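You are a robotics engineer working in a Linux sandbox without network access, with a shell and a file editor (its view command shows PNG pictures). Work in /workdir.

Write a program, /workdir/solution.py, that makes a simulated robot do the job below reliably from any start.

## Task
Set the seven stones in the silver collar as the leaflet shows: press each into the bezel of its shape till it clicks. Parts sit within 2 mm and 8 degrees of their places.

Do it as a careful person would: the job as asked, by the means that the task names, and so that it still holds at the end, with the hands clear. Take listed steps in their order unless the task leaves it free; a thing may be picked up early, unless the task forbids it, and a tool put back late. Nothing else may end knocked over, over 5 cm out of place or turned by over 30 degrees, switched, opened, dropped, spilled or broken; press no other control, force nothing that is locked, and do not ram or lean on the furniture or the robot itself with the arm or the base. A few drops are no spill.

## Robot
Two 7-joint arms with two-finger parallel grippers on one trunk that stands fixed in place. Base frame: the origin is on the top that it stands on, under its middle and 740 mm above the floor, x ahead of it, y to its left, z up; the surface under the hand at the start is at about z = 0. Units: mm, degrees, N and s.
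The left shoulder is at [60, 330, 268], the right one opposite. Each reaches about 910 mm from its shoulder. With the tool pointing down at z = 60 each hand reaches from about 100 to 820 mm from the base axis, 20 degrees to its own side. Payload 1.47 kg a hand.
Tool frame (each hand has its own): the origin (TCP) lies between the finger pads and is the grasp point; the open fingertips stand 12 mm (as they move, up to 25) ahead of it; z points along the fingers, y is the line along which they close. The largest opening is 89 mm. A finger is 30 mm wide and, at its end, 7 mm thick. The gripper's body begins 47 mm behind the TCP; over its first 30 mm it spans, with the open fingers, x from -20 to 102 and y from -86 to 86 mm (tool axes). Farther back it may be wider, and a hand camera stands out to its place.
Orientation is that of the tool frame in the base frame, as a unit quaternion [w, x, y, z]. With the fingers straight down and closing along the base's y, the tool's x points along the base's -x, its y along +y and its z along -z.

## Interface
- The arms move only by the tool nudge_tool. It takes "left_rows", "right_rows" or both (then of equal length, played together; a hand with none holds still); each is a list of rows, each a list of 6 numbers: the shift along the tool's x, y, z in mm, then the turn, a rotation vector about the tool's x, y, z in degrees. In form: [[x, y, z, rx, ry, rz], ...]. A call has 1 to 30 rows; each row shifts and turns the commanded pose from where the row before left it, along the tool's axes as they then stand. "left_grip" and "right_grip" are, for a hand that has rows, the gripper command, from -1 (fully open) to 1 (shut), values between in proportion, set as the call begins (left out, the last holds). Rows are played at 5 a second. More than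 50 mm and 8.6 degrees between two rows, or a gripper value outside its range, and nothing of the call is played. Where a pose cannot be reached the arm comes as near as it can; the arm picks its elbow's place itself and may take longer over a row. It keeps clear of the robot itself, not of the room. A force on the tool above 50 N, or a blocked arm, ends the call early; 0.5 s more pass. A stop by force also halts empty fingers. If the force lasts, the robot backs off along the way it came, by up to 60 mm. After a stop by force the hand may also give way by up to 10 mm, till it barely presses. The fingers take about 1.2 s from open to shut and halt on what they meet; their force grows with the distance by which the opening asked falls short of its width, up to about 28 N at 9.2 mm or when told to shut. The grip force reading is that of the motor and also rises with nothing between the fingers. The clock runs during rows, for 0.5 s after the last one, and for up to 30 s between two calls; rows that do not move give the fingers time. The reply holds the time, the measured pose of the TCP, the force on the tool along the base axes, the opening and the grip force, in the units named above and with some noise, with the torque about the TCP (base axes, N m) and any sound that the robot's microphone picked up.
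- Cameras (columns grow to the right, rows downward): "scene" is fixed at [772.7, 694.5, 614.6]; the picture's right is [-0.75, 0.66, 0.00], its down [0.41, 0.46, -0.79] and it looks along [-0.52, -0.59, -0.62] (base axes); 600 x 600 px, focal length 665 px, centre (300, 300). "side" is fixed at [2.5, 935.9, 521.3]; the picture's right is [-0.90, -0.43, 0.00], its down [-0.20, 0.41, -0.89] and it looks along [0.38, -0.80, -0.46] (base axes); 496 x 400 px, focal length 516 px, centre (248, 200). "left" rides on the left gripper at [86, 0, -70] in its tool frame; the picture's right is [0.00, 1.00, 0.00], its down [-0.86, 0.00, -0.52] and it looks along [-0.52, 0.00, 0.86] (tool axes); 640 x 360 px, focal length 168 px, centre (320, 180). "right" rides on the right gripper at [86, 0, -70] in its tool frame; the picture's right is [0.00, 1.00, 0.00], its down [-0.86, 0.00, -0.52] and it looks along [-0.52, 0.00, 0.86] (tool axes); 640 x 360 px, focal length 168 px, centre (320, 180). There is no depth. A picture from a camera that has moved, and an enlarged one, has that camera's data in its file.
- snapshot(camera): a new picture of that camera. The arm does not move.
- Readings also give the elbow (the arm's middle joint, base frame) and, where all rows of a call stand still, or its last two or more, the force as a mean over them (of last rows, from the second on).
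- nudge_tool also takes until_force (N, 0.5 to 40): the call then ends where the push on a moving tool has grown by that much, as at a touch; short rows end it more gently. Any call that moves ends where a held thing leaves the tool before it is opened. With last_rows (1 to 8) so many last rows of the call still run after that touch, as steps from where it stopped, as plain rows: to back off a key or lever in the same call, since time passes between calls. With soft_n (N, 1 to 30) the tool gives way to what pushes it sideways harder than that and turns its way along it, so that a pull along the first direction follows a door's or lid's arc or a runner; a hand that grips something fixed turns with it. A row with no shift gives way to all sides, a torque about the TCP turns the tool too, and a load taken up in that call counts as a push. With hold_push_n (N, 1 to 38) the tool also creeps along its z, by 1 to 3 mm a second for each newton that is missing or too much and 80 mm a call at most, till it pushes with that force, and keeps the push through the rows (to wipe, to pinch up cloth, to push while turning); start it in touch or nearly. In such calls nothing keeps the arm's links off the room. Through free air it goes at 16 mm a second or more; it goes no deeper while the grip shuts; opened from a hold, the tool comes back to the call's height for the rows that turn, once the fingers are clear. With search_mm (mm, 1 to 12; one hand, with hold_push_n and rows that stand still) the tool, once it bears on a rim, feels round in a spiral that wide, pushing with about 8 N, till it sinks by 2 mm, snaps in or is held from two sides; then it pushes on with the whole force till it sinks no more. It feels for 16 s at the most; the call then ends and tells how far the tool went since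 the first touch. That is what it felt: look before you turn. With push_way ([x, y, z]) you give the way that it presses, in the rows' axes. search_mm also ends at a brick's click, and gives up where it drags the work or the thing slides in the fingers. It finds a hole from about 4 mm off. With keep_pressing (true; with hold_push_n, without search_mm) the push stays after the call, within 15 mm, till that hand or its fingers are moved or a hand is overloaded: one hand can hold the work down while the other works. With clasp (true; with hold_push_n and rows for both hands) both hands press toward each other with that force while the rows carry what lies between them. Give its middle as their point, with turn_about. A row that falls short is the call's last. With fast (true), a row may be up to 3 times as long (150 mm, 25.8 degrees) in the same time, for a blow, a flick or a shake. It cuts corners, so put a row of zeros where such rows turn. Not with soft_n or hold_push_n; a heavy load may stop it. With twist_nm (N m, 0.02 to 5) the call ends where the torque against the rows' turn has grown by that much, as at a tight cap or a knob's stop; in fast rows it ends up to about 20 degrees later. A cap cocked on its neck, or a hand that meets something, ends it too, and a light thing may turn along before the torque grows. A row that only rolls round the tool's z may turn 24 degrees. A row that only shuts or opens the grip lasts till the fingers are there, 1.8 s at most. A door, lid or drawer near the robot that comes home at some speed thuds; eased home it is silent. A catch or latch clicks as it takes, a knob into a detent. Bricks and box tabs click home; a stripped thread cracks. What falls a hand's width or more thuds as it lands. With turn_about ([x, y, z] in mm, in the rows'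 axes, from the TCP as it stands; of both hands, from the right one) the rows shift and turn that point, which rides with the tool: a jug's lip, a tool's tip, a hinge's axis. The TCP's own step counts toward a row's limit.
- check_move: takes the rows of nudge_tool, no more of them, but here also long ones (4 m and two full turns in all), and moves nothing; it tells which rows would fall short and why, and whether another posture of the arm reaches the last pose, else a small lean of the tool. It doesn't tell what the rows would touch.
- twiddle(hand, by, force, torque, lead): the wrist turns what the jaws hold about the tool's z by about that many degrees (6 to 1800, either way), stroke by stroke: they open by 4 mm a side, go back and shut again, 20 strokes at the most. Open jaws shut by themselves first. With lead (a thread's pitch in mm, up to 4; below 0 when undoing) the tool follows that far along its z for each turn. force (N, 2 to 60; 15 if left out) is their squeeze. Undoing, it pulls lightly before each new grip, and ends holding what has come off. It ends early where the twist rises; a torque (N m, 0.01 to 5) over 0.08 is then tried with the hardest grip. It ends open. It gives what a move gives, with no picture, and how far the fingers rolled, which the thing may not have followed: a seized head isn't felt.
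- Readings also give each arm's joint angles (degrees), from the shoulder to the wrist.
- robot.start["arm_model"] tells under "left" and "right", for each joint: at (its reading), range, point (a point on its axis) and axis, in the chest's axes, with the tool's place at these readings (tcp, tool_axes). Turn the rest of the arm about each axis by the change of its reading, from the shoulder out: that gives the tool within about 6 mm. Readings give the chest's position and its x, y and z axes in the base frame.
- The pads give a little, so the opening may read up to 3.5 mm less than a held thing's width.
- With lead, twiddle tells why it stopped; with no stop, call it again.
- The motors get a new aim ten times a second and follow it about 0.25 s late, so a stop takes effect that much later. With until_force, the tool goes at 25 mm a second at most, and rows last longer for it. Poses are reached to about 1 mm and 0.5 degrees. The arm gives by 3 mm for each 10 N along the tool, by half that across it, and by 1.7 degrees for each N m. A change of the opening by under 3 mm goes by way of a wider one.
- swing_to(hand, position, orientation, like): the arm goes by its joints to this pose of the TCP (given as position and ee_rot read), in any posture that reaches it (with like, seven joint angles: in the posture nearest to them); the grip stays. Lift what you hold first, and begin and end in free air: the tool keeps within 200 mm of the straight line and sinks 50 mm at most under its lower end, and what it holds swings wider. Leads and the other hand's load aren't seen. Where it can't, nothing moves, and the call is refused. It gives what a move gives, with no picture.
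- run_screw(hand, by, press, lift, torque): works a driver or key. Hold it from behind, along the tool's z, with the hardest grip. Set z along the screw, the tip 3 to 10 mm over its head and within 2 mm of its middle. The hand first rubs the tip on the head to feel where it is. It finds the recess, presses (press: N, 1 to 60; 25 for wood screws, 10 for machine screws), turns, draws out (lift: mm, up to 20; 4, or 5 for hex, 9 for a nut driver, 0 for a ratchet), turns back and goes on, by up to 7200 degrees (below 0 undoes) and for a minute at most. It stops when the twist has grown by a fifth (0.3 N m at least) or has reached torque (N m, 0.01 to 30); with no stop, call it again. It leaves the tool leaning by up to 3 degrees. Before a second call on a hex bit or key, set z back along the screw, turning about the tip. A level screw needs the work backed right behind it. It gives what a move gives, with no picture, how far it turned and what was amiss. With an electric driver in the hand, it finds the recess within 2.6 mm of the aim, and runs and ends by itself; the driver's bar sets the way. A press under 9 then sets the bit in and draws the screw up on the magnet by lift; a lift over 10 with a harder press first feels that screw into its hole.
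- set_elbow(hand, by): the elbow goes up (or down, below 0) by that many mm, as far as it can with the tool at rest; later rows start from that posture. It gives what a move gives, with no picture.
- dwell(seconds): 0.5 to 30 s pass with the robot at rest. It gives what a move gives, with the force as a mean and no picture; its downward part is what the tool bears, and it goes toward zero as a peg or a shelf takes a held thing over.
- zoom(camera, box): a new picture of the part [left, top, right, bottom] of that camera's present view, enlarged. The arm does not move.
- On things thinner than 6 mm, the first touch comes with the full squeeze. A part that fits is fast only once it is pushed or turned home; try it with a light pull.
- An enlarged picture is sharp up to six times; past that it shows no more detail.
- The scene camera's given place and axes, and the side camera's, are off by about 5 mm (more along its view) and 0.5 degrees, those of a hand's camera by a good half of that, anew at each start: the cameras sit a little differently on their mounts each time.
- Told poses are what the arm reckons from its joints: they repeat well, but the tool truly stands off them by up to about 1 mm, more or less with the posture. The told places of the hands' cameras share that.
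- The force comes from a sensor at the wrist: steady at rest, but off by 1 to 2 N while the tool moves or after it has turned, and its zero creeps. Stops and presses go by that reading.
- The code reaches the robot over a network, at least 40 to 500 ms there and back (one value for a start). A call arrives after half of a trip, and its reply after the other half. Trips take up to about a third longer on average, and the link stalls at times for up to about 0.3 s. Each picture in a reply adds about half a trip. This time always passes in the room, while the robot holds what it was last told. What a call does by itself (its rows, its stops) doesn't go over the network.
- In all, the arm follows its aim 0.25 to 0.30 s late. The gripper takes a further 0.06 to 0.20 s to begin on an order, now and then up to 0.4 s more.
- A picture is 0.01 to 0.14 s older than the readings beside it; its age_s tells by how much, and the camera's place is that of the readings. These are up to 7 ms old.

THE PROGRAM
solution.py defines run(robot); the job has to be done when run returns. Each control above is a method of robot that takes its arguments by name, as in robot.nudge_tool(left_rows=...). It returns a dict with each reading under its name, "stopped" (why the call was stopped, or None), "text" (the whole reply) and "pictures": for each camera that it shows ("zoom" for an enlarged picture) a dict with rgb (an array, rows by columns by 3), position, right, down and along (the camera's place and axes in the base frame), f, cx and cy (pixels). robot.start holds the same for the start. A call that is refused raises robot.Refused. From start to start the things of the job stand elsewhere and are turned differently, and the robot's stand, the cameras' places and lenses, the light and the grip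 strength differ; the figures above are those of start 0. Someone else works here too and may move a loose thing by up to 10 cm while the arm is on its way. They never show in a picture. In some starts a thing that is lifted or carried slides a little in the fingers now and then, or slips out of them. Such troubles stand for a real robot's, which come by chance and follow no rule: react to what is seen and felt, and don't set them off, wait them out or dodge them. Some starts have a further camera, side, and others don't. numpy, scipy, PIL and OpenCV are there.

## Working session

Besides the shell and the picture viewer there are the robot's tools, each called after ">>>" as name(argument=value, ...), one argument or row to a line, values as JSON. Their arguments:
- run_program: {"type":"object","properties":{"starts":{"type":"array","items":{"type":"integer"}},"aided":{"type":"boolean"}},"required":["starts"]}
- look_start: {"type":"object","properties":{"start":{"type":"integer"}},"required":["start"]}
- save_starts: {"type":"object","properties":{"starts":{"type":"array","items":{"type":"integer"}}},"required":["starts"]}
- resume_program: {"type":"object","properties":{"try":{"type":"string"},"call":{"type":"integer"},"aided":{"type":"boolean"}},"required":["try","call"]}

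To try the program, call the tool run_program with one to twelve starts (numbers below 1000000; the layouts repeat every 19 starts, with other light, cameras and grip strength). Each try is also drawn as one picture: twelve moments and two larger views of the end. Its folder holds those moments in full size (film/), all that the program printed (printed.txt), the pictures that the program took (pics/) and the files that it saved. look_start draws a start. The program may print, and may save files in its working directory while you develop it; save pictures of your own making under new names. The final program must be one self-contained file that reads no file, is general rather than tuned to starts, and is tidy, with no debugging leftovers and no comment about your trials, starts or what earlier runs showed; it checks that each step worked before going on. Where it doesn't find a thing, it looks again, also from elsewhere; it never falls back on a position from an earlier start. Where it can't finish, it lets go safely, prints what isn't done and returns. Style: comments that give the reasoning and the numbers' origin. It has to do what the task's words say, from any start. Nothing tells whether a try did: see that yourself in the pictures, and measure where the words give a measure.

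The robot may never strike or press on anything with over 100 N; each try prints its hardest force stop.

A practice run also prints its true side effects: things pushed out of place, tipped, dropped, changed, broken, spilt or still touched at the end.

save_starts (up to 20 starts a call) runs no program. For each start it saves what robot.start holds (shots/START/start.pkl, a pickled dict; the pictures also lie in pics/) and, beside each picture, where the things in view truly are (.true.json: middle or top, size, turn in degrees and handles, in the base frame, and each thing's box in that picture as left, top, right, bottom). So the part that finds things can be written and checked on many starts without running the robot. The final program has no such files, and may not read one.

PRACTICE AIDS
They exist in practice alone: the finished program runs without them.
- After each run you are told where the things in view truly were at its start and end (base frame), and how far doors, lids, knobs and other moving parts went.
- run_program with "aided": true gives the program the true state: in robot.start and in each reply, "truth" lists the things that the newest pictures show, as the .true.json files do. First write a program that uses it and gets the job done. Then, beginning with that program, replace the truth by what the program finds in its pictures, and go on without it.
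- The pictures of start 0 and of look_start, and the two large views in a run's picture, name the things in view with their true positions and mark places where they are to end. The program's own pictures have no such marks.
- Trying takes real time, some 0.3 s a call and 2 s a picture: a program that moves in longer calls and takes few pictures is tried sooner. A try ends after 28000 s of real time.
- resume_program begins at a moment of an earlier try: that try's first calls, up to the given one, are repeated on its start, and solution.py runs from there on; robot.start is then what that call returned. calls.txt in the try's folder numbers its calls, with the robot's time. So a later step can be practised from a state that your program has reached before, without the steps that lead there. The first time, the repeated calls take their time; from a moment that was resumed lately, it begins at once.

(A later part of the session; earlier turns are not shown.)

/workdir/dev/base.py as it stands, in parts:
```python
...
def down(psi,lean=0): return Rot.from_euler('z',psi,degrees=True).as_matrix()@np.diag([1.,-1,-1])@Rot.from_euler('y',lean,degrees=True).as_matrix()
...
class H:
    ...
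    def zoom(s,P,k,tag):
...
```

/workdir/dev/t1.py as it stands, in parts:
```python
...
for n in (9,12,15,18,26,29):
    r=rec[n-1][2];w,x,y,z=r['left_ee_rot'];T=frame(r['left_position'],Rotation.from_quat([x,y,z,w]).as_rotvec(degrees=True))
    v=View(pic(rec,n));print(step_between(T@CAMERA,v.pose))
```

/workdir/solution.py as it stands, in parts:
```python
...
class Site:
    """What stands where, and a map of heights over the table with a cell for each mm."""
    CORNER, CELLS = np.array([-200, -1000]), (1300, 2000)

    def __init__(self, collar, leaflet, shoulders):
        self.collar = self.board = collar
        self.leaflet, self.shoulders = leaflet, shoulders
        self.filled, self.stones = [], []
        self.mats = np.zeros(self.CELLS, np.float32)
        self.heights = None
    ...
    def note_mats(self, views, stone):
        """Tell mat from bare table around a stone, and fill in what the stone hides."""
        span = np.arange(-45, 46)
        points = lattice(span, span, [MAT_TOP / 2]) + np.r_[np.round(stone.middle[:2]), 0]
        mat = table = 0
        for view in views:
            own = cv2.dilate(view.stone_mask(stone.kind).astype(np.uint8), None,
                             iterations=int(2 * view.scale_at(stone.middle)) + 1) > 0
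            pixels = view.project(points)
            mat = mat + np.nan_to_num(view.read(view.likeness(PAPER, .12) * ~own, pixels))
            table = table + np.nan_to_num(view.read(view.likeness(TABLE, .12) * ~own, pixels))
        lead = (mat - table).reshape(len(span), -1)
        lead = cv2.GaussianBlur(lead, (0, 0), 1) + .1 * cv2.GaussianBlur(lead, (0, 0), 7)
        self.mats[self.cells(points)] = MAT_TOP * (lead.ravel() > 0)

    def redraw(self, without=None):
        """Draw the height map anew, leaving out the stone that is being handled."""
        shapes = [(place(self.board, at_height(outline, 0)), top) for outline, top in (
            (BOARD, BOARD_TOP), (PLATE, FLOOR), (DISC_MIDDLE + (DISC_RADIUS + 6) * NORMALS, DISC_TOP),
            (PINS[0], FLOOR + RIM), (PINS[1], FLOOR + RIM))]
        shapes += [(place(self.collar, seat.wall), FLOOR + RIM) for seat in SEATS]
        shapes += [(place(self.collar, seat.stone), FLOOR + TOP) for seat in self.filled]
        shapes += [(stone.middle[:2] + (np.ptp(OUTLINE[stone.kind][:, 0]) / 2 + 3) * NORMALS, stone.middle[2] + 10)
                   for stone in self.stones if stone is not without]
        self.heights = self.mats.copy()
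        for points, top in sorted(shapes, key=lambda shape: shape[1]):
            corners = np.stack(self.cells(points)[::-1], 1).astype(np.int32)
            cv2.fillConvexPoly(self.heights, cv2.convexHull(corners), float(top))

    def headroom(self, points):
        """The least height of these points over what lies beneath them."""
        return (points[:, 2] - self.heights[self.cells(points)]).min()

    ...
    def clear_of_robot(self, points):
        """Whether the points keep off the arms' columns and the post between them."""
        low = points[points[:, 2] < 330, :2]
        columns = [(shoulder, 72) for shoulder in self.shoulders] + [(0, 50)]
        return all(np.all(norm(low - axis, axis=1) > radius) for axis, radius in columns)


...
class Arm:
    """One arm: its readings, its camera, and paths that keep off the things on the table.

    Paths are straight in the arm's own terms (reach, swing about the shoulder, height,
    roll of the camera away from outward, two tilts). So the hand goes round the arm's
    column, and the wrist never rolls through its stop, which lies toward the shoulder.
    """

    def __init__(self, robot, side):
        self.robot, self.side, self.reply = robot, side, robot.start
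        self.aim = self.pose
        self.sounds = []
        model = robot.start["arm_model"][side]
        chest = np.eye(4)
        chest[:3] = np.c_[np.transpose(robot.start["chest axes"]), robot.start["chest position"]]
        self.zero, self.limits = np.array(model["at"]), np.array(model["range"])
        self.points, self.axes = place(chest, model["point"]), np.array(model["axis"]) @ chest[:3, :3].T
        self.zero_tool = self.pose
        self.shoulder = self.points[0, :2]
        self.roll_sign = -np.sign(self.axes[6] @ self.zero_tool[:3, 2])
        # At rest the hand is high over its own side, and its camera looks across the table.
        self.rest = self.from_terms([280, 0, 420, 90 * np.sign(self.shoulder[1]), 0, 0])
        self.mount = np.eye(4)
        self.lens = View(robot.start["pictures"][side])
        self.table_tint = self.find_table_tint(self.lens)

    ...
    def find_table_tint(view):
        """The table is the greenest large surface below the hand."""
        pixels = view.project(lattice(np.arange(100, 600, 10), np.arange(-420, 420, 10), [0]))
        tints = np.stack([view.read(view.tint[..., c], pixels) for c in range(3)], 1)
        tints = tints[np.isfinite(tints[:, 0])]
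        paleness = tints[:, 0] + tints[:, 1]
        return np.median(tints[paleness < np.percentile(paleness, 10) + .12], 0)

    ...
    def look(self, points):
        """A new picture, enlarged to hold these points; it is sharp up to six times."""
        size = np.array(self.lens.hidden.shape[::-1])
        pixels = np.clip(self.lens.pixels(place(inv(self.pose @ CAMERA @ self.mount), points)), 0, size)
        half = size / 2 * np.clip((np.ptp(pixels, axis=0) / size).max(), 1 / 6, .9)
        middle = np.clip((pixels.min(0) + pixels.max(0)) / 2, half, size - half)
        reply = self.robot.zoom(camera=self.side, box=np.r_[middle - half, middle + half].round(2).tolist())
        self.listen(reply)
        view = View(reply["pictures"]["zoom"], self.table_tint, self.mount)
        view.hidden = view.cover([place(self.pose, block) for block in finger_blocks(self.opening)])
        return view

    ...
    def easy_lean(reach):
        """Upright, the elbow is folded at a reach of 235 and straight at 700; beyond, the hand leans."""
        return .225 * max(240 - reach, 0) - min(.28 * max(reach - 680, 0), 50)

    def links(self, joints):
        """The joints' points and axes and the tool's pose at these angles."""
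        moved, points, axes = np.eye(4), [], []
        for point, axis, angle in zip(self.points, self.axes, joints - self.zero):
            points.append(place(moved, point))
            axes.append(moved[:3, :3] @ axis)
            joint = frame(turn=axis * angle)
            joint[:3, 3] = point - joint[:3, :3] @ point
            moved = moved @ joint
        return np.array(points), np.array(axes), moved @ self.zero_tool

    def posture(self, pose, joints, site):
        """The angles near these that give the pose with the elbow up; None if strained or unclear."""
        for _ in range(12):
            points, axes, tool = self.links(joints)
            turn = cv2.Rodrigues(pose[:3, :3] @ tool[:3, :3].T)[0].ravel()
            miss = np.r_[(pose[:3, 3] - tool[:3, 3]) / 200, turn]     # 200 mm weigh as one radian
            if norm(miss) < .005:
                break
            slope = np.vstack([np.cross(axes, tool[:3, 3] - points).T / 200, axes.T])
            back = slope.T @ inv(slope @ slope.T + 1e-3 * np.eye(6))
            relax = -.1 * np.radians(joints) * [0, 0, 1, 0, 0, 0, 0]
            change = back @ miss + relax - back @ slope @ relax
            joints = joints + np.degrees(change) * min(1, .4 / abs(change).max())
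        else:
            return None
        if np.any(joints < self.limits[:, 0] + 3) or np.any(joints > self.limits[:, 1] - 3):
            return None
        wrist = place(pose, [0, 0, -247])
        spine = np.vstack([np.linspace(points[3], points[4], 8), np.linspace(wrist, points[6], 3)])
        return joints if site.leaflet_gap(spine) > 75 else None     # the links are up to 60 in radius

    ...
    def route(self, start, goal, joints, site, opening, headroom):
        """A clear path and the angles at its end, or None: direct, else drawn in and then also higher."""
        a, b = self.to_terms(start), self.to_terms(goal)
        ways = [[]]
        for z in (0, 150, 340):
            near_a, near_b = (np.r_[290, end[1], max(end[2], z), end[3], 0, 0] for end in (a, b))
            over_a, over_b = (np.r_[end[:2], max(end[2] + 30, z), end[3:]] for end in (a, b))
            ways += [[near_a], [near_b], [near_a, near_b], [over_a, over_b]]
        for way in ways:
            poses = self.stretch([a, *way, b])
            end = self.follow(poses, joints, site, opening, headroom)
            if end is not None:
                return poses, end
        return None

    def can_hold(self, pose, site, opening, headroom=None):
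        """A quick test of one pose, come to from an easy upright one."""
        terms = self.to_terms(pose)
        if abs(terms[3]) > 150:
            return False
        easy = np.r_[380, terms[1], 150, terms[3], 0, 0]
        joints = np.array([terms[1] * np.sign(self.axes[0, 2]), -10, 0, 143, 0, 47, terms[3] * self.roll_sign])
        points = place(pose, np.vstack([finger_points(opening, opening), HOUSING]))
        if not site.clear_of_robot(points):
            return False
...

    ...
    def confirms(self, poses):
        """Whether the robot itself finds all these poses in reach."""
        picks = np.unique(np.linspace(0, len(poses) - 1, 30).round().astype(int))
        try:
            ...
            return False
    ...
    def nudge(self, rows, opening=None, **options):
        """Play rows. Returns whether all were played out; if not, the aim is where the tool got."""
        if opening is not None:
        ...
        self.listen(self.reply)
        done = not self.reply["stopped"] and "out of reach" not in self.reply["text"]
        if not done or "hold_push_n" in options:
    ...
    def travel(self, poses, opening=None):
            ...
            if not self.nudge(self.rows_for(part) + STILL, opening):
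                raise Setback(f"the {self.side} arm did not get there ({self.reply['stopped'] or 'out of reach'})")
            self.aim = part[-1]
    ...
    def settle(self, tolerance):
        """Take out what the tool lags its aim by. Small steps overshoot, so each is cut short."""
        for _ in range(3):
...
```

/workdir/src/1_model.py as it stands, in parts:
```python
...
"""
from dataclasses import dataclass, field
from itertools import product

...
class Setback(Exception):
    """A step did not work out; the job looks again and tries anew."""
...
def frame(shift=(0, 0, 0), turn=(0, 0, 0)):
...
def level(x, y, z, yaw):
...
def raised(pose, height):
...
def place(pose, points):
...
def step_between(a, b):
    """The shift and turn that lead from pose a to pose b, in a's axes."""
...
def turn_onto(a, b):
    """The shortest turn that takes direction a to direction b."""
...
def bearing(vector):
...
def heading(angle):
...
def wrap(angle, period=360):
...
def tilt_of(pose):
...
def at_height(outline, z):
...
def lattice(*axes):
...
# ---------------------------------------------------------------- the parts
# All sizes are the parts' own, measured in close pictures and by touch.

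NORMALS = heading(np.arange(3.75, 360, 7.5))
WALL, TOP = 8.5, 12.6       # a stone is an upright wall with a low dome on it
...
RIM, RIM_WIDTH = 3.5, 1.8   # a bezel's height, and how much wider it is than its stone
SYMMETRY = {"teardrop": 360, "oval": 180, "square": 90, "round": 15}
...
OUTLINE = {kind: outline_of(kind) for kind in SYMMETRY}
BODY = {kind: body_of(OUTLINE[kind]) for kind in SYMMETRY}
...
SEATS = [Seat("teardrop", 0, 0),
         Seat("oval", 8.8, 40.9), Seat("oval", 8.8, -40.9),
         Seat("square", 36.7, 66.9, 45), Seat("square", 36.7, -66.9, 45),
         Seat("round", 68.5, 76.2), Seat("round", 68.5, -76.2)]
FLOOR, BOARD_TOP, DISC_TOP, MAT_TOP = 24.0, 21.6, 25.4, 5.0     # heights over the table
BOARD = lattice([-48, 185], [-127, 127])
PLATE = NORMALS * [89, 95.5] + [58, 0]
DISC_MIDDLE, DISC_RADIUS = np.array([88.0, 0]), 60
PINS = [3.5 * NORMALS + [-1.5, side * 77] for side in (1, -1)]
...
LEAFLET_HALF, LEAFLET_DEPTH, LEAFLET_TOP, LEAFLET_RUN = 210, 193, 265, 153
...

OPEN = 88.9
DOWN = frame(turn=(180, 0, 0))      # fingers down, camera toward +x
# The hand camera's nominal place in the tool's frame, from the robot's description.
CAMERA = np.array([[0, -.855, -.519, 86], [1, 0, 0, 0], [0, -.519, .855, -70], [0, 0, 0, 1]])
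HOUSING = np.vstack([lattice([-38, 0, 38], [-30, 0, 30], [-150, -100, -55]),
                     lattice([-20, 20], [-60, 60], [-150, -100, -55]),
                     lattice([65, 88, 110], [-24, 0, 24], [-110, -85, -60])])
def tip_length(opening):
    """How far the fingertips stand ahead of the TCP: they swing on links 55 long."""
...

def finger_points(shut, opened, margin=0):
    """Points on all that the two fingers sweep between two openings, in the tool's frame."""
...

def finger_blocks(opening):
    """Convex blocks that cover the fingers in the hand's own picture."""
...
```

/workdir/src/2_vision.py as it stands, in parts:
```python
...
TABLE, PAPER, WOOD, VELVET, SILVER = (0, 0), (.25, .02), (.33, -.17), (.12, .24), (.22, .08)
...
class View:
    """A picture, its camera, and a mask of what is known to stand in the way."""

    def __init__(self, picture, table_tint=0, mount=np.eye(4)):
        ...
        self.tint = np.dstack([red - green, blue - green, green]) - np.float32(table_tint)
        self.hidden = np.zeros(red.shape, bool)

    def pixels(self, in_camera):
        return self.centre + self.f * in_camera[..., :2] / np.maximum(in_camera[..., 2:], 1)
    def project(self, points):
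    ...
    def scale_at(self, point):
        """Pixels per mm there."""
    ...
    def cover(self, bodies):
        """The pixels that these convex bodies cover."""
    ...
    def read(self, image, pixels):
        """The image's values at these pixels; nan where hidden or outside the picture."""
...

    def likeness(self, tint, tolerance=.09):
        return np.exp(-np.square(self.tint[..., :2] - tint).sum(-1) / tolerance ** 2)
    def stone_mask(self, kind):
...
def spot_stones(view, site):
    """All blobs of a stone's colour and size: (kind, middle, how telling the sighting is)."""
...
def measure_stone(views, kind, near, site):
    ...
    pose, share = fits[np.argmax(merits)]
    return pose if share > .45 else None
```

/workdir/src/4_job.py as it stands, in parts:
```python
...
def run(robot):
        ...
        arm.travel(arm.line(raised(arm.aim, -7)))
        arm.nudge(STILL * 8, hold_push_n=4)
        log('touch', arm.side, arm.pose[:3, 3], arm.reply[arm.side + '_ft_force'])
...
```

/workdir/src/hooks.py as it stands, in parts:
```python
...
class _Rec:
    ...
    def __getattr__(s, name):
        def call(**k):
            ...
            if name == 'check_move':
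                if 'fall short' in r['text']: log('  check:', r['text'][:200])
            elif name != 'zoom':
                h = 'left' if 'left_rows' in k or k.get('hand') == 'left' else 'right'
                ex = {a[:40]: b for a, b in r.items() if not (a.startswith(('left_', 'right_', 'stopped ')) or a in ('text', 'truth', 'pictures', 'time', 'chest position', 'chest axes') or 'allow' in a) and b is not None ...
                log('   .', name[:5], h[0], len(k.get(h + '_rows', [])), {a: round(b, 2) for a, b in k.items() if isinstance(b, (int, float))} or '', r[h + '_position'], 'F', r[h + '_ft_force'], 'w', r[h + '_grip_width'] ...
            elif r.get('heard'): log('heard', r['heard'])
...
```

```bash
cd /workdir && python3 - <<'EOF'
import re
def sub(f,a,b,n=1):
    s=open(f).read(); assert s.count(a)>=1,(f,a); open(f,'w').write(s.replace(a,b) if n==0 else s.replace(a,b,n))
m='src/1_model.py'
sub(m,'24.0, 21.6, 25.4, 5.0','24.0, 21.6, 27.2, 5.0')
sub(m,'from dataclasses import dataclass, field\nfrom itertools import product','from contextlib import suppress\nfrom dataclasses import dataclass, replace\nfrom functools import lru_cache\nfrom itertools import islice, product')
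sub(m,'def finger_points(shut','@lru_cache(None)\ndef finger_points(shut')
sub(m,'''def finger_blocks(opening):''','''def hand_points(opening):
    return np.vstack([finger_points(opening, opening), HOUSING])


def finger_blocks(opening):''')
sub(m,'''# The hand camera's nominal place in the tool's frame, from the robot's description.
CAMERA = np.array([[0, -.855, -.519, 86], [1, 0, 0, 0], [0, -.519, .855, -70], [0, 0, 0, 1]])
''','''# The gripper's body and its camera, in the tool's frame.
''')
v='src/2_vision.py'
sub(v,'''    """A picture, its camera, and a mask of what is known to stand in the way."""
''','''    """A picture, its camera, the tool's pose, and a mask of what is known to stand in the way."""
''')
sub(v,'''        self.hidden = np.zeros(red.shape, bool)
''','''        self.hidden = np.zeros(red.shape, bool)
        self.tool = None
''')
sub(v,'''    def likeness(self''','''    def shows(self, point):
        return bool(np.isfinite(self.read(self.tint[..., 2], self.project([point])))[0])

    def likeness(self''')
sub(v,'''    return pose if share > .45 else None
''','''    if share < .45:
        return None
    # Distance is what pictures tell worst: slide the stone along the line of sight onto the ground.
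    sight = np.mean([view.pose[:3, 3] for view in views], 0) - pose[:3, 3]
    return frame(-sight / sight[2] * site.height_over_ground(place(pose, BODY[kind]))) @ pose
''')
EOF
cat > src/3_arm.py <<'EOF'
# ---------------------------------------------------------------- the workplace

@dataclass(eq=False)
class Stone:
    """A loose stone: where it was last seen, how well, and how often it was tried there."""
    kind: str
    middle: np.ndarray
    weight: float = np.inf
    tries: int = 0


class Site:
    """What stands where, and a map of heights over the table with a cell for each mm."""
    CORNER, CELLS = np.array([-200, -1000]), (1300, 2000)

    def __init__(self, collar, leaflet, shoulders):
        self.collar = self.board = collar       # the collar has a little play on its board
        self.leaflet, self.shoulders = leaflet, shoulders
        self.filled, self.stones = [], []
        self.mats = np.zeros(self.CELLS, np.float32)
        self.heights = None
        self.redraw()

    def free_seats(self, kind):
        return [seat for seat in SEATS if seat.kind == kind and seat not in self.filled]

    def in_reach(self, point):
        return point[0] > -30 and min(norm(point[:2] - shoulder) for shoulder in self.shoulders) < 900

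    def on_board(self, point, margin):
        local = place(inv(self.board), point)[:2]
        return bool(np.all((local > BOARD.min(0) - margin) & (local < BOARD.max(0) + margin)))

    def board_block(self):
        return place(self.board, np.vstack([at_height(BOARD, -FLOOR), at_height(BOARD, 0)]))

    def cells(self, points):
        index = np.round(np.asarray(points)[..., :2] - self.CORNER).astype(int)
        index = np.clip(index, 0, np.array(self.CELLS) - 1)
        return index[..., 0], index[..., 1]

    def note_stones(self, views, near=None):
        """Bring the list of loose stones up to date, everywhere or only around a point."""
        fresh = []
        for kind, middle, weight in sorted((found for view in views for found in spot_stones(view, self)),
                                           key=lambda found: -found[2]):
            if near is not None and norm(middle - near) > 170:      # farther off, the view is too flat
                continue
            # Two stones are never closer than a round one is wide.
            same = [stone for stone in fresh + self.stones if stone.kind == kind and norm(stone.middle - middle) < 17]
            stone = same[0] if same else Stone(kind, middle)
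            if stone not in fresh:
                stone.middle, stone.weight = middle, weight
                fresh.append(stone)
        unseen = [stone for stone in self.stones if stone not in fresh]
        self.stones = fresh + [stone for stone in unseen if near is None or norm(stone.middle - near) > 70
                               or not any(view.shows(stone.middle) for view in views)]

    def note_mats(self, views, stone):
        """Tell mat from bare table around a stone, and fill in what the stone hides."""
        span = np.arange(-45, 46)
        points = lattice(span, span, [MAT_TOP / 2]) + np.r_[np.round(stone.middle[:2]), 0]
        mat = table = 0
        for view in views:
            own = cv2.dilate(view.stone_mask(stone.kind).astype(np.uint8), None,
                             iterations=int(2 * view.scale_at(stone.middle)) + 1) > 0
            pixels = view.project(points)
            mat = mat + np.nan_to_num(view.read(view.likeness(PAPER, .12) * ~own, pixels))
            table = table + np.nan_to_num(view.read(view.likeness(TABLE, .12) * ~own, pixels))
        lead = (mat - table).reshape(len(span), -1)
        lead = cv2.GaussianBlur(lead, (0, 0), 1) + .1 * cv2.GaussianBlur(lead, (0, 0), 7)
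        self.mats[self.cells(points)] = MAT_TOP * (lead.ravel() > 0)

    def redraw(self, without=None):
        """Draw the height map anew, leaving out the stone that is being handled."""
        plate = np.minimum(PLATE, [DISC_MIDDLE[0] + 2, np.inf])
        shapes = [(place(self.board, at_height(outline, 0)), top) for outline, top in (
            (BOARD, BOARD_TOP), (plate, FLOOR), (DISC_MIDDLE + (DISC_RADIUS + 6) * NORMALS, DISC_TOP),
            (PINS[0], FLOOR + RIM), (PINS[1], FLOOR + RIM))]
        shapes += [(place(self.collar, seat.wall), FLOOR + RIM) for seat in SEATS]
        shapes += [(place(self.collar, seat.stone), FLOOR + TOP) for seat in self.filled]
        shapes += [(stone.middle[:2] + (np.ptp(OUTLINE[stone.kind][:, 0]) / 2 + 3) * NORMALS, stone.middle[2] + 10)
                   for stone in self.stones if stone is not without]
        self.heights = self.mats.copy()
        for points, top in sorted(shapes, key=lambda shape: shape[1]):
            corners = np.stack(self.cells(points)[::-1], 1).astype(np.int32)
            cv2.fillConvexPoly(self.heights, cv2.convexHull(corners), float(top))

    def headroom(self, points):
        """The least height of these points over what lies beneath them."""
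        return (points[:, 2] - self.heights[self.cells(points)]).min()

    def ground_around(self, body):
        """The heights around each of a body's points; edges in the map may be 3 off."""
        return np.array([self.heights[self.cells(body[:, :2] + 3 * way)] for way in NORMALS[::6]])

    def misfit_to_ground(self, body):
        """How far a body surely floats over, or is sunk in, the ground."""
        ground = self.ground_around(body)
        floating, sunk = (body[:, 2] - ground.max(0)).min(), (ground.min(0) - body[:, 2]).max()
        hollow = RIM if self.on_board(body.mean(0), 0) else 0      # the map has the bezels solid
        return max(floating, sunk - hollow, 0)

    def height_over_ground(self, body):
        """The height of a body's lowest point over the level that it seems to rest on; 0 if none."""
        gap = min(body[:, 2].min() - np.unique(self.ground_around(body)), key=abs)
        return gap if abs(gap) < 3.5 else 0

    def leaflet_gap(self, points):
        x, y, z = place(inv(self.leaflet), points).T
        before = (z * LEAFLET_RUN - x * LEAFLET_TOP) / np.hypot(LEAFLET_RUN, LEAFLET_TOP)
        section = np.max([before, -x, x - LEAFLET_DEPTH, z - LEAFLET_TOP, 0 * x], 0)
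        return np.hypot(section, np.maximum(abs(y) - LEAFLET_HALF, 0)).min()

    def clear_of_robot(self, points):
        """Whether the points keep off the arms' columns and the post between them."""
        low = points[points[:, 2] < 330, :2]
        columns = [(shoulder, 72) for shoulder in self.shoulders] + [(0, 50)]
        return all(np.all(norm(low - axis, axis=1) > radius) for axis, radius in columns)


# ---------------------------------------------------------------- the arms

STILL = [[0.0] * 6]


class Arm:
    """One arm: its readings, its camera, and paths that keep off the things on the table.

    Paths are straight in the arm's own terms (reach, swing about the shoulder, height,
    roll of the camera away from outward, two tilts). So the hand goes round the arm's
    column, and the wrist never rolls through its stop, which lies toward the shoulder.
    """

    def __init__(self, robot, side):
        self.robot, self.side, self.reply = robot, side, robot.start
        self.aim = self.pose
        self.grasp = None
        self.sounds = []
        model = robot.start["arm_model"][side]
        chest = np.eye(4)
        chest[:3] = np.c_[np.transpose(robot.start["chest axes"]), robot.start["chest position"]]
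        self.zero, self.limits = np.array(model["at"]), np.array(model["range"])
        self.points, self.axes = place(chest, model["point"]), np.array(model["axis"]) @ chest[:3, :3].T
        self.zero_tool = self.pose
        self.shoulder = self.points[0, :2]
        self.roll_sign = -np.sign(self.axes[6] @ self.zero_tool[:3, 2])
        self.rest = self.aloft(280, 25, 90)     # swung out of the other arm's way
        self.lens = View(robot.start["pictures"][side])
        # The camera's told place on the tool, and the correction that calibration finds for it.
        self.camera, self.mount = inv(self.pose) @ self.lens.pose, np.eye(4)
        self.table_tint = self.find_table_tint(self.lens)

    @staticmethod
    def find_table_tint(view):
        """The table is the greenest large surface below the hand."""
        pixels = view.project(lattice(np.arange(100, 600, 10), np.arange(-420, 420, 10), [0]))
        tints = np.stack([view.read(view.tint[..., c], pixels) for c in range(3)], 1)
        tints = tints[np.isfinite(tints[:, 0])]
        paleness = tints[:, 0] + tints[:, 1]
        return np.median(tints[paleness < np.percentile(paleness, 10) + .12], 0)

    # Readings

    @property
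    def pose(self):
        w, x, y, z = self.reply[self.side + "_ee_rot"]
        return frame(self.reply[self.side + "_position"], Rotation.from_quat([x, y, z, w]).as_rotvec(degrees=True))

    @property
    def joints(self):
        return np.array(self.reply[self.side + "_joint angles"], float)

    @property
    def opening(self):
        return self.reply[self.side + "_grip_width"]

    @property
    def clicked(self):
        """A stone snaps into its bezel, and pops if it comes out again."""
        return self.sounds[-1:] in (["snap"], ["click"])

    def listen(self, reply):
        heard = str(reply.get("heard", ""))
        self.sounds += sorted((word for word in ("snap", "click", "pop") if word in heard), key=heard.rfind)

    def look(self, points):
        """A new picture, enlarged to hold these points; it is sharp up to six times."""
        size = np.array(self.lens.hidden.shape[::-1])
        pixels = np.clip(self.lens.pixels(place(inv(self.pose @ self.camera @ self.mount), points)), 0, size)
        half = size / 2 * np.clip((np.ptp(pixels, axis=0) / size).max(), 1 / 6, .9)
        middle = np.clip((pixels.min(0) + pixels.max(0)) / 2, half, size - half)
        reply = self.robot.zoom(camera=self.side, box=np.r_[middle - half, middle + half].round(2).tolist())
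        self.listen(reply)
        view = View(reply["pictures"]["zoom"], self.table_tint, self.mount)
        view.tool = view.pose @ inv(self.camera @ self.mount)
        view.hidden = view.cover([place(view.tool, block) for block in finger_blocks(self.opening)])
        return view

    # Planning

    def to_terms(self, pose):
        out = pose[:2, 3] - self.shoulder
        local = level(0, 0, 0, -bearing(out)) @ pose
        tilt = turn_onto([0, 0, -1], local[:3, 2])
        return np.r_[norm(out), bearing(out), pose[2, 3], bearing((frame(turn=-tilt) @ local)[:, 0]), tilt[:2]]

    def from_terms(self, terms):
        reach, swing, z, roll, *tilt = terms
        return level(*self.shoulder, 0, swing) @ frame((reach, 0, z), (*tilt, 0)) @ level(0, 0, 0, roll) @ DOWN

    def aloft(self, reach, swing, roll):
        """A pose far above all that stands on the table; the angles count away from the other arm."""
        side = np.sign(self.shoulder[1])
        return self.from_terms([reach, side * swing, 420, side * roll, 0, 0])

    @staticmethod
    def easy_lean(reach):
        """Upright, the elbow is folded at a reach of 235 and straight at 700; beyond, the hand leans."""
        return .235 * max(260 - reach, 0) - min(.28 * max(reach - 680, 0), 50)

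    def strain(self, pose):
        """How awkward a pose is, in degrees of lean or their worth; infinite if out of the question."""
        reach, _, _, roll, *tilt = self.to_terms(pose)
        if abs(roll) > 150 or norm(tilt) > 64:
            return np.inf
        return norm(np.subtract(tilt, [0, self.easy_lean(reach)])) + (roll / 30) ** 2

    def links(self, joints):
        """The joints' points and axes and the tool's pose at these angles."""
        moved, points, axes = np.eye(4), [], []
        for point, axis, angle in zip(self.points, self.axes, joints - self.zero):
            points.append(place(moved, point))
            axes.append(moved[:3, :3] @ axis)
            joint = frame(turn=axis * angle)
            joint[:3, 3] = point - joint[:3, :3] @ point
            moved = moved @ joint
        return np.array(points), np.array(axes), moved @ self.zero_tool

    def posture(self, pose, joints, site):
        """The angles near these that give the pose with the elbow up; None if strained or unclear."""
        for _ in range(12):
            points, axes, tool = self.links(joints)
            turn = cv2.Rodrigues(pose[:3, :3] @ tool[:3, :3].T)[0].ravel()
            miss = np.r_[(pose[:3, 3] - tool[:3, 3]) / 200, turn]     # 200 mm weigh as one radian
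            if norm(miss) < .005:
                break
            slope = np.vstack([np.cross(axes, tool[:3, 3] - points).T / 200, axes.T])
            back = slope.T @ inv(slope @ slope.T + 1e-3 * np.eye(6))
            relax = -.1 * np.radians(joints) * [0, 0, 1, 0, 0, 0, 0]
            change = back @ miss + relax - back @ slope @ relax
            joints = joints + np.degrees(change) * min(1, .4 / abs(change).max())
        else:
            return None
        if np.any(joints < self.limits[:, 0] + 6) or np.any(joints > self.limits[:, 1] - 6):
            return None
        wrist = place(pose, [0, 0, -247])
        spine = np.vstack([np.linspace(points[3], points[4], 8), np.linspace(wrist, points[6], 3)])
        return joints if site.leaflet_gap(spine) > 75 else None     # the links are up to 60 in radius

    def follow(self, poses, joints, site, hand, headroom):
        """The angles after going through these poses; None if the arm can't, or the hand's points touch."""
        for pose in poses:
            points = place(pose, hand)
            if site.leaflet_gap(points) < 8 or site.headroom(points) < headroom or not site.clear_of_robot(points):
                return None
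        for pose in poses:
            joints = self.posture(pose, joints, site)
            if joints is None:
                break
        return joints

    def can_hold(self, pose, site, hand, headroom):
        """A quick test of one pose, come to from an easy upright one."""
        terms = self.to_terms(pose)
        easy = np.r_[380, terms[1], 150, terms[3], 0, 0]
        joints = np.array([terms[1] * np.sign(self.axes[0, 2]), -10, 0, 143, 0, 47, terms[3] * self.roll_sign])
        halfway = self.posture(self.from_terms((easy + terms) / 2), joints, site)
        return self.follow([pose], joints if halfway is None else halfway, site, hand, headroom) is not None

    def stretch(self, corners):
        """Poses along straight lines between terms, well within a row (50 mm, 8.6 degrees) of each other."""
        poses = []
        for a, b in zip(corners, corners[1:]):
            coarse = [self.from_terms(terms) for terms in np.linspace(a, b, 7)]
            steps = np.array([step_between(p, q) for p, q in zip(coarse, coarse[1:])])
            pace = 25 if self.grasp else 40
            count = 6 * max(norm(steps[:, :3], axis=1).max() / pace, norm(steps[:, 3:], axis=1).max() / 8)
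            poses += [self.from_terms(terms) for terms in np.linspace(a, b, int(count) + 2)[1:]]
        return poses

    def route(self, start, goal, joints, site, hand):
        """A clear path and the angles at its end, or None: direct, else drawn in and then also higher."""
        a, b = self.to_terms(start), self.to_terms(goal)
        ways = [[]]
        for z in (0, 150, 340):
            near_a, near_b = (np.r_[290, end[1], max(end[2], z), end[3], 0, 0] for end in (a, b))
            over_a, over_b = (np.r_[end[:2], max(end[2] + 30, z), end[3:]] for end in (a, b))
            ways += [[over_a, over_b], [near_a], [near_b], [near_a, near_b]]
        for way in ways:
            poses = self.stretch([a, *way, b])
            end = self.follow(poses, joints, site, hand, 4)
            if end is not None:
                return poses, end
        return None

    def rows_for(self, poses):
        return [step_between(a, b).tolist() for a, b in zip([self.aim] + poses, poses)]

    def confirms(self, poses):
        """Whether the robot itself finds all these poses in reach."""
        picks = np.unique(np.linspace(0, len(poses) - 1, 30).round().astype(int))
        try:
            reply = self.robot.check_move(**{self.side + "_rows": self.rows_for([poses[i] for i in picks])})
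        except self.robot.Refused:
            return False
        return "fall short" not in reply["text"]

    # Moving

    def nudge(self, rows, opening=None, **options):
        """Play rows. Returns whether all were played out; if not, the aim is where the tool got."""
        if opening is not None:
            options[self.side + "_grip"] = float(np.clip(1 - 2 * opening / OPEN, -1, 1))
        try:
            self.reply = self.robot.nudge_tool(**{self.side + "_rows": rows}, **options)
        except self.robot.Refused as refusal:
            raise Setback(f"a move was refused: {refusal}") from refusal
        self.listen(self.reply)
        done = not self.reply["stopped"] and "out of reach" not in self.reply["text"]
        lost = self.grasp and self.opening < TOP - 2      # no stone is thinner than it is high
        if not done or lost or "hold_push_n" in options:
            self.aim = self.pose
        if lost:
            raise Setback(f"the {self.grasp.kind} stone is no longer in the fingers")
        return done

    def travel(self, poses, opening=None):
        for first in range(0, len(poses), 29):
            part = poses[first:first + 29]
            if not self.nudge(self.rows_for(part) + STILL, opening):
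                raise Setback(f"the {self.side} arm did not get there ({self.reply['stopped'] or 'out of reach'})")
            self.aim = part[-1]

    def line(self, goal, pace=20):
        step = step_between(self.aim, goal)
        count = int(max(norm(step[:3]) / pace, norm(step[3:]) / 6)) + 1
        return [self.aim @ frame(step[:3] * i / count, step[3:] * i / count) for i in range(1, count + 1)]

    def feel_to(self, goal):
        """Go slowly, ending at a touch (5 N is clear of the sensor's noise). Returns how far short that was."""
        if self.nudge(self.rows_for(self.line(goal, 3.5)), until_force=5):
            self.aim = goal
        return norm(self.aim[:3, 3] - goal[:3, 3])

    def settle(self, tolerance):
        """Take out what the tool lags its aim by. Small steps overshoot, so each is cut short."""
        for _ in range(3):
            miss = step_between(self.pose, self.aim)
            if norm(miss[:3]) < tolerance or norm(miss[:3]) > 4:
                break
            self.nudge([(.7 * miss).tolist()] + STILL)

    def press(self, force, **options):
        """Push straight down."""
        self.nudge(STILL * 8, hold_push_n=force, push_way=(-self.aim[2, :3]).tolist(), **options)

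    def let_go(self):
        """Open just enough to be free of the stone: there may be other stones close by."""
        self.grasp = None
        self.nudge(STILL, self.opening + RELEASE)

    def rise(self, z=80):
        if self.aim[2, 3] < z - 1:
            self.travel(self.line(raised(self.aim, z - self.aim[2, 3])))

    def soar(self, goal):
        """Go to a pose aloft while the table is still unknown: straight up first."""
        start = self.to_terms(self.aim)
        start[3] = self.roll_sign * self.joints[6] + wrap(start[3] - self.roll_sign * self.joints[6])
        above = np.r_[start[:2], max(start[2], 360), start[3:]]
        self.travel(self.stretch([start, above, self.to_terms(goal)]), OPEN)

    def go(self, goal, site, opening=OPEN):
        """Go there by a clear path. Returns False, without moving, if there is none."""
        hand = self.grasp.points() if self.grasp else hand_points(opening)
        found = self.route(self.aim, goal, self.joints, site, hand)
        if found is None or not self.confirms(found[0]):
            return False
        self.travel(found[0], None if self.grasp else opening)
        return True

    def must_go(self, goal, site, opening=OPEN):
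        if not self.go(goal, site, opening):
            raise Setback(f"the {self.side} arm finds no clear path")


EOF
python3 - <<'EOF'
s=open('/workdir/src/1_model.py').read()
s=s.replace("OPEN = 88.9\n","OPEN, RELEASE = 88.9, 5             # the widest opening, and by how much the fingers open to let go\n")
open('/workdir/src/1_model.py','w').write(s)
EOF
cat > src/4_grasp.py <<'EOF'
# ---------------------------------------------------------------- grasps

APPROACH = 40   # from this far off, the open fingertips are above all the stones, set ones too


@dataclass
class Grasp:
    kind: str
    tool: np.ndarray    # the tool's pose as it grips
    hold: np.ndarray    # the stone's pose in the tool's frame
    width: float
    opening: float      # before it grips

    def points(self):
        return np.vstack([hand_points(self.width), place(self.hold, BODY[self.kind])])

    def tool_for(self, stone_pose):
        return stone_pose @ inv(self.hold)

    def backed_off(self, distance):
        """As nearly straight up as the fingers can go while sliding along the stone's walls."""
        up = self.tool[2, :3] * [1, 0, 1]
        return self.tool @ frame(distance * up / norm(up))

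    def lifted(self):
        """High enough for the stone to pass over those that are set."""
        return raised(self.tool, max(FLOOR + TOP + 9 - place(self.tool, self.points())[:, 2].min(), 15))


def sighting_pose(tool):
    """Up and back from a pose in a bezel, so far that the camera sees the bezel ahead of the stone."""
    return frame(np.r_[-25 * heading(bearing(tool[:, 0])), 22]) @ tool


def pinches(kind):
    """The ways to pinch a stone's wall: a frame between the two lines of touch, at the
    height of the stone's centre of mass; the width; and how far the lines are staggered."""
    for angle in range(0, 360, 15):
        spun = level(0, 0, 0, angle)
        along, across = (OUTLINE[kind] @ spun[:2, :2]).T
        touch = [along[abs(across - end) < .05].mean() for end in (across.min(), across.max())]
        if np.ptp(touch) < .45 * np.ptp(across):    # within the pads' friction
            middle = spun @ frame((np.mean(touch), (across.min() + across.max()) / 2, 5.5))
            yield middle, round(np.ptp(across), 1), np.ptp(touch)


def bite(hold, width, stagger):
    """How much of the wall's height the pads cover, on the worse side; hold is that of a pinch's frame."""
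    lines = place(hold, lattice([-stagger / 2, stagger / 2], [0], np.arange(.1, WALL, .2) - 5.5))
    beyond = np.maximum([abs(lines[:, 0]) - 11, lines[:, 2] - tip_length(width) + 4], 0)
    return .2 * (norm(beyond, axis=0) < 4).reshape(2, -1).sum(1).min()


def grasps_for(kind, pose, arm, site, firm):
    """Grasps that the arm can get to with the fingers clear, best first, each with the arm's angles there.

    A firm grasp, fit for pressing, is squarely across the stone's narrowest width and nearly upright on it.
    """
    options = []
    for number, (middle, width, stagger) in enumerate(pinches(kind)):
        if firm and (stagger > 1 or width > np.ptp(OUTLINE[kind][:, 1]) + .3):
            continue
        for lean in (0, 15, -15) if firm else range(-180, 180, 15):
            axes = DOWN @ frame(turn=(0, lean, 0)) @ frame((0, 0, -tip_length(width)))
            strain = arm.strain(pose @ middle @ axes)
            if strain > 90 or abs((pose @ middle)[2, 1]) > .55:
                continue
            # At a depth of 1.4 the fingertips are 4.1 over the stone's base, just clear of a rim.
            for aside, depth in product((0, 5, -5, 10, -10), (3.8, 1.4, .2)):
                tool = axes @ frame((aside, 0, depth))
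                held = bite(inv(tool), width, stagger)
                cost = strain + stagger + 1.5 * abs(aside) - 8 * min(held, 6) + (1.2 if firm else .1) * abs(lean)
                if held > (2.9 if firm else 1.9):
                    options += [(cost - 3 * play, (number, lean),
                                 Grasp(kind, pose @ middle @ tool, inv(middle @ tool), width, width + play))
                                for play in (10, 5)]
    ruled_out = set()
    for _, attitude, grasp in sorted(options, key=lambda option: option[0]):
        fingers = finger_points(grasp.width, grasp.opening, 1.2)
        if attitude in ruled_out or any(site.headroom(place(grasp.backed_off(way), fingers)) < .8
                                        for way in (0, 8, 16, 24)):
            continue
        hand, over = hand_points(grasp.opening), grasp.backed_off(APPROACH)
        found = (all(arm.can_hold(tool, site, hand, 0) for tool in (grasp.tool, over, grasp.lifted()))
                 and arm.route(arm.aim, over, arm.joints, site, hand))
        if found and arm.confirms(found[0][::4] + [over, grasp.tool, grasp.lifted()]):
            yield grasp, found[1]
        else:
            ruled_out.add(attitude)


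def can_deliver(grasp, joints, goal, over, arm, site):
    """Whether the held stone can be brought, by way of the pose over, to where the tool is at goal."""
    return (site.headroom(place(goal, finger_points(grasp.width, grasp.width + RELEASE, 1.2))) > .5
            and all(arm.can_hold(tool, site, hand_points(grasp.width), 0) for tool in (goal, over))
            and arm.route(grasp.lifted(), over, joints, site, grasp.points()) is not None)


def plan_setting(kind, pose, arm, site):
    """A grasp and a seat into which it takes the stone; or None."""
    for grasp, joints in islice(grasps_for(kind, pose, arm, site, firm=True), 12):
        options = []
        for seat, spin in product(site.free_seats(kind), range(0, 360, SYMMETRY[kind])):
            spun = replace(grasp, hold=grasp.hold @ level(0, 0, 0, spin))
            goal = spun.tool_for(site.collar @ seat.pose)
            options.append((arm.strain(goal) + .05 * norm(goal[:3, 3] - pose[:3, 3]), spun, seat, goal))
        for cost, spun, seat, goal in sorted(options, key=lambda option: option[0]):
            if cost < np.inf and can_deliver(spun, joints, goal, sighting_pose(goal), arm, site):
                return spun, seat
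    return None


def spot_on_disc(grasp, joints, arm, site, on_side=False):
    """The tool's pose for laying the held stone on the disc; or None.

    Let go at a tilt of 30, a stone falls on its base. The hand leans only so far, so
    one that lay upside down may have to be put on its side first.
    """
    options = []
    for yaw, lean in product(range(0, 360, 15), range(-60, 61, 15)):
        tool = site.board @ level(*DISC_MIDDLE, 0, yaw) @ DOWN @ frame(turn=(0, lean, 0))
        pose = tool @ grasp.hold
        tilt = tilt_of(pose)
        if tilt < 35 or on_side and 80 < tilt < 98:
            body = place(pose, BODY[grasp.kind])
            unturned = wrap(bearing(pose[:, 0]) - bearing(site.collar[:, 0])) if grasp.kind == "teardrop" else 0
            for aside in [(0, 0), *32 * NORMALS[::8]]:
                goal = frame(np.r_[tool[:2, 3] - body.mean(0)[:2] + aside, DISC_TOP - body[:, 2].min()]) @ tool
                options.append((arm.strain(goal) + 2 * tilt + (unturned / 30) ** 2 + norm(aside), goal))
    for cost, goal in sorted(options, key=lambda option: option[0]):
        if cost < np.inf and can_deliver(grasp, joints, goal, raised(goal, 20), arm, site):
            return goal
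    return None


def plan_laying(kind, pose, arm, site):
    """A grasp, and the tool's pose in which it lays the stone on the disc; or None."""
    for grasp, joints in islice(grasps_for(kind, pose, arm, site, firm=False), 40):
        goal = spot_on_disc(grasp, joints, arm, site, on_side=tilt_of(pose) > 120)
        if goal is not None:
            return grasp, goal
    return None


EOF
git mv 2>/dev/null; rm src/4_job.py
```

```text
(no output)
```

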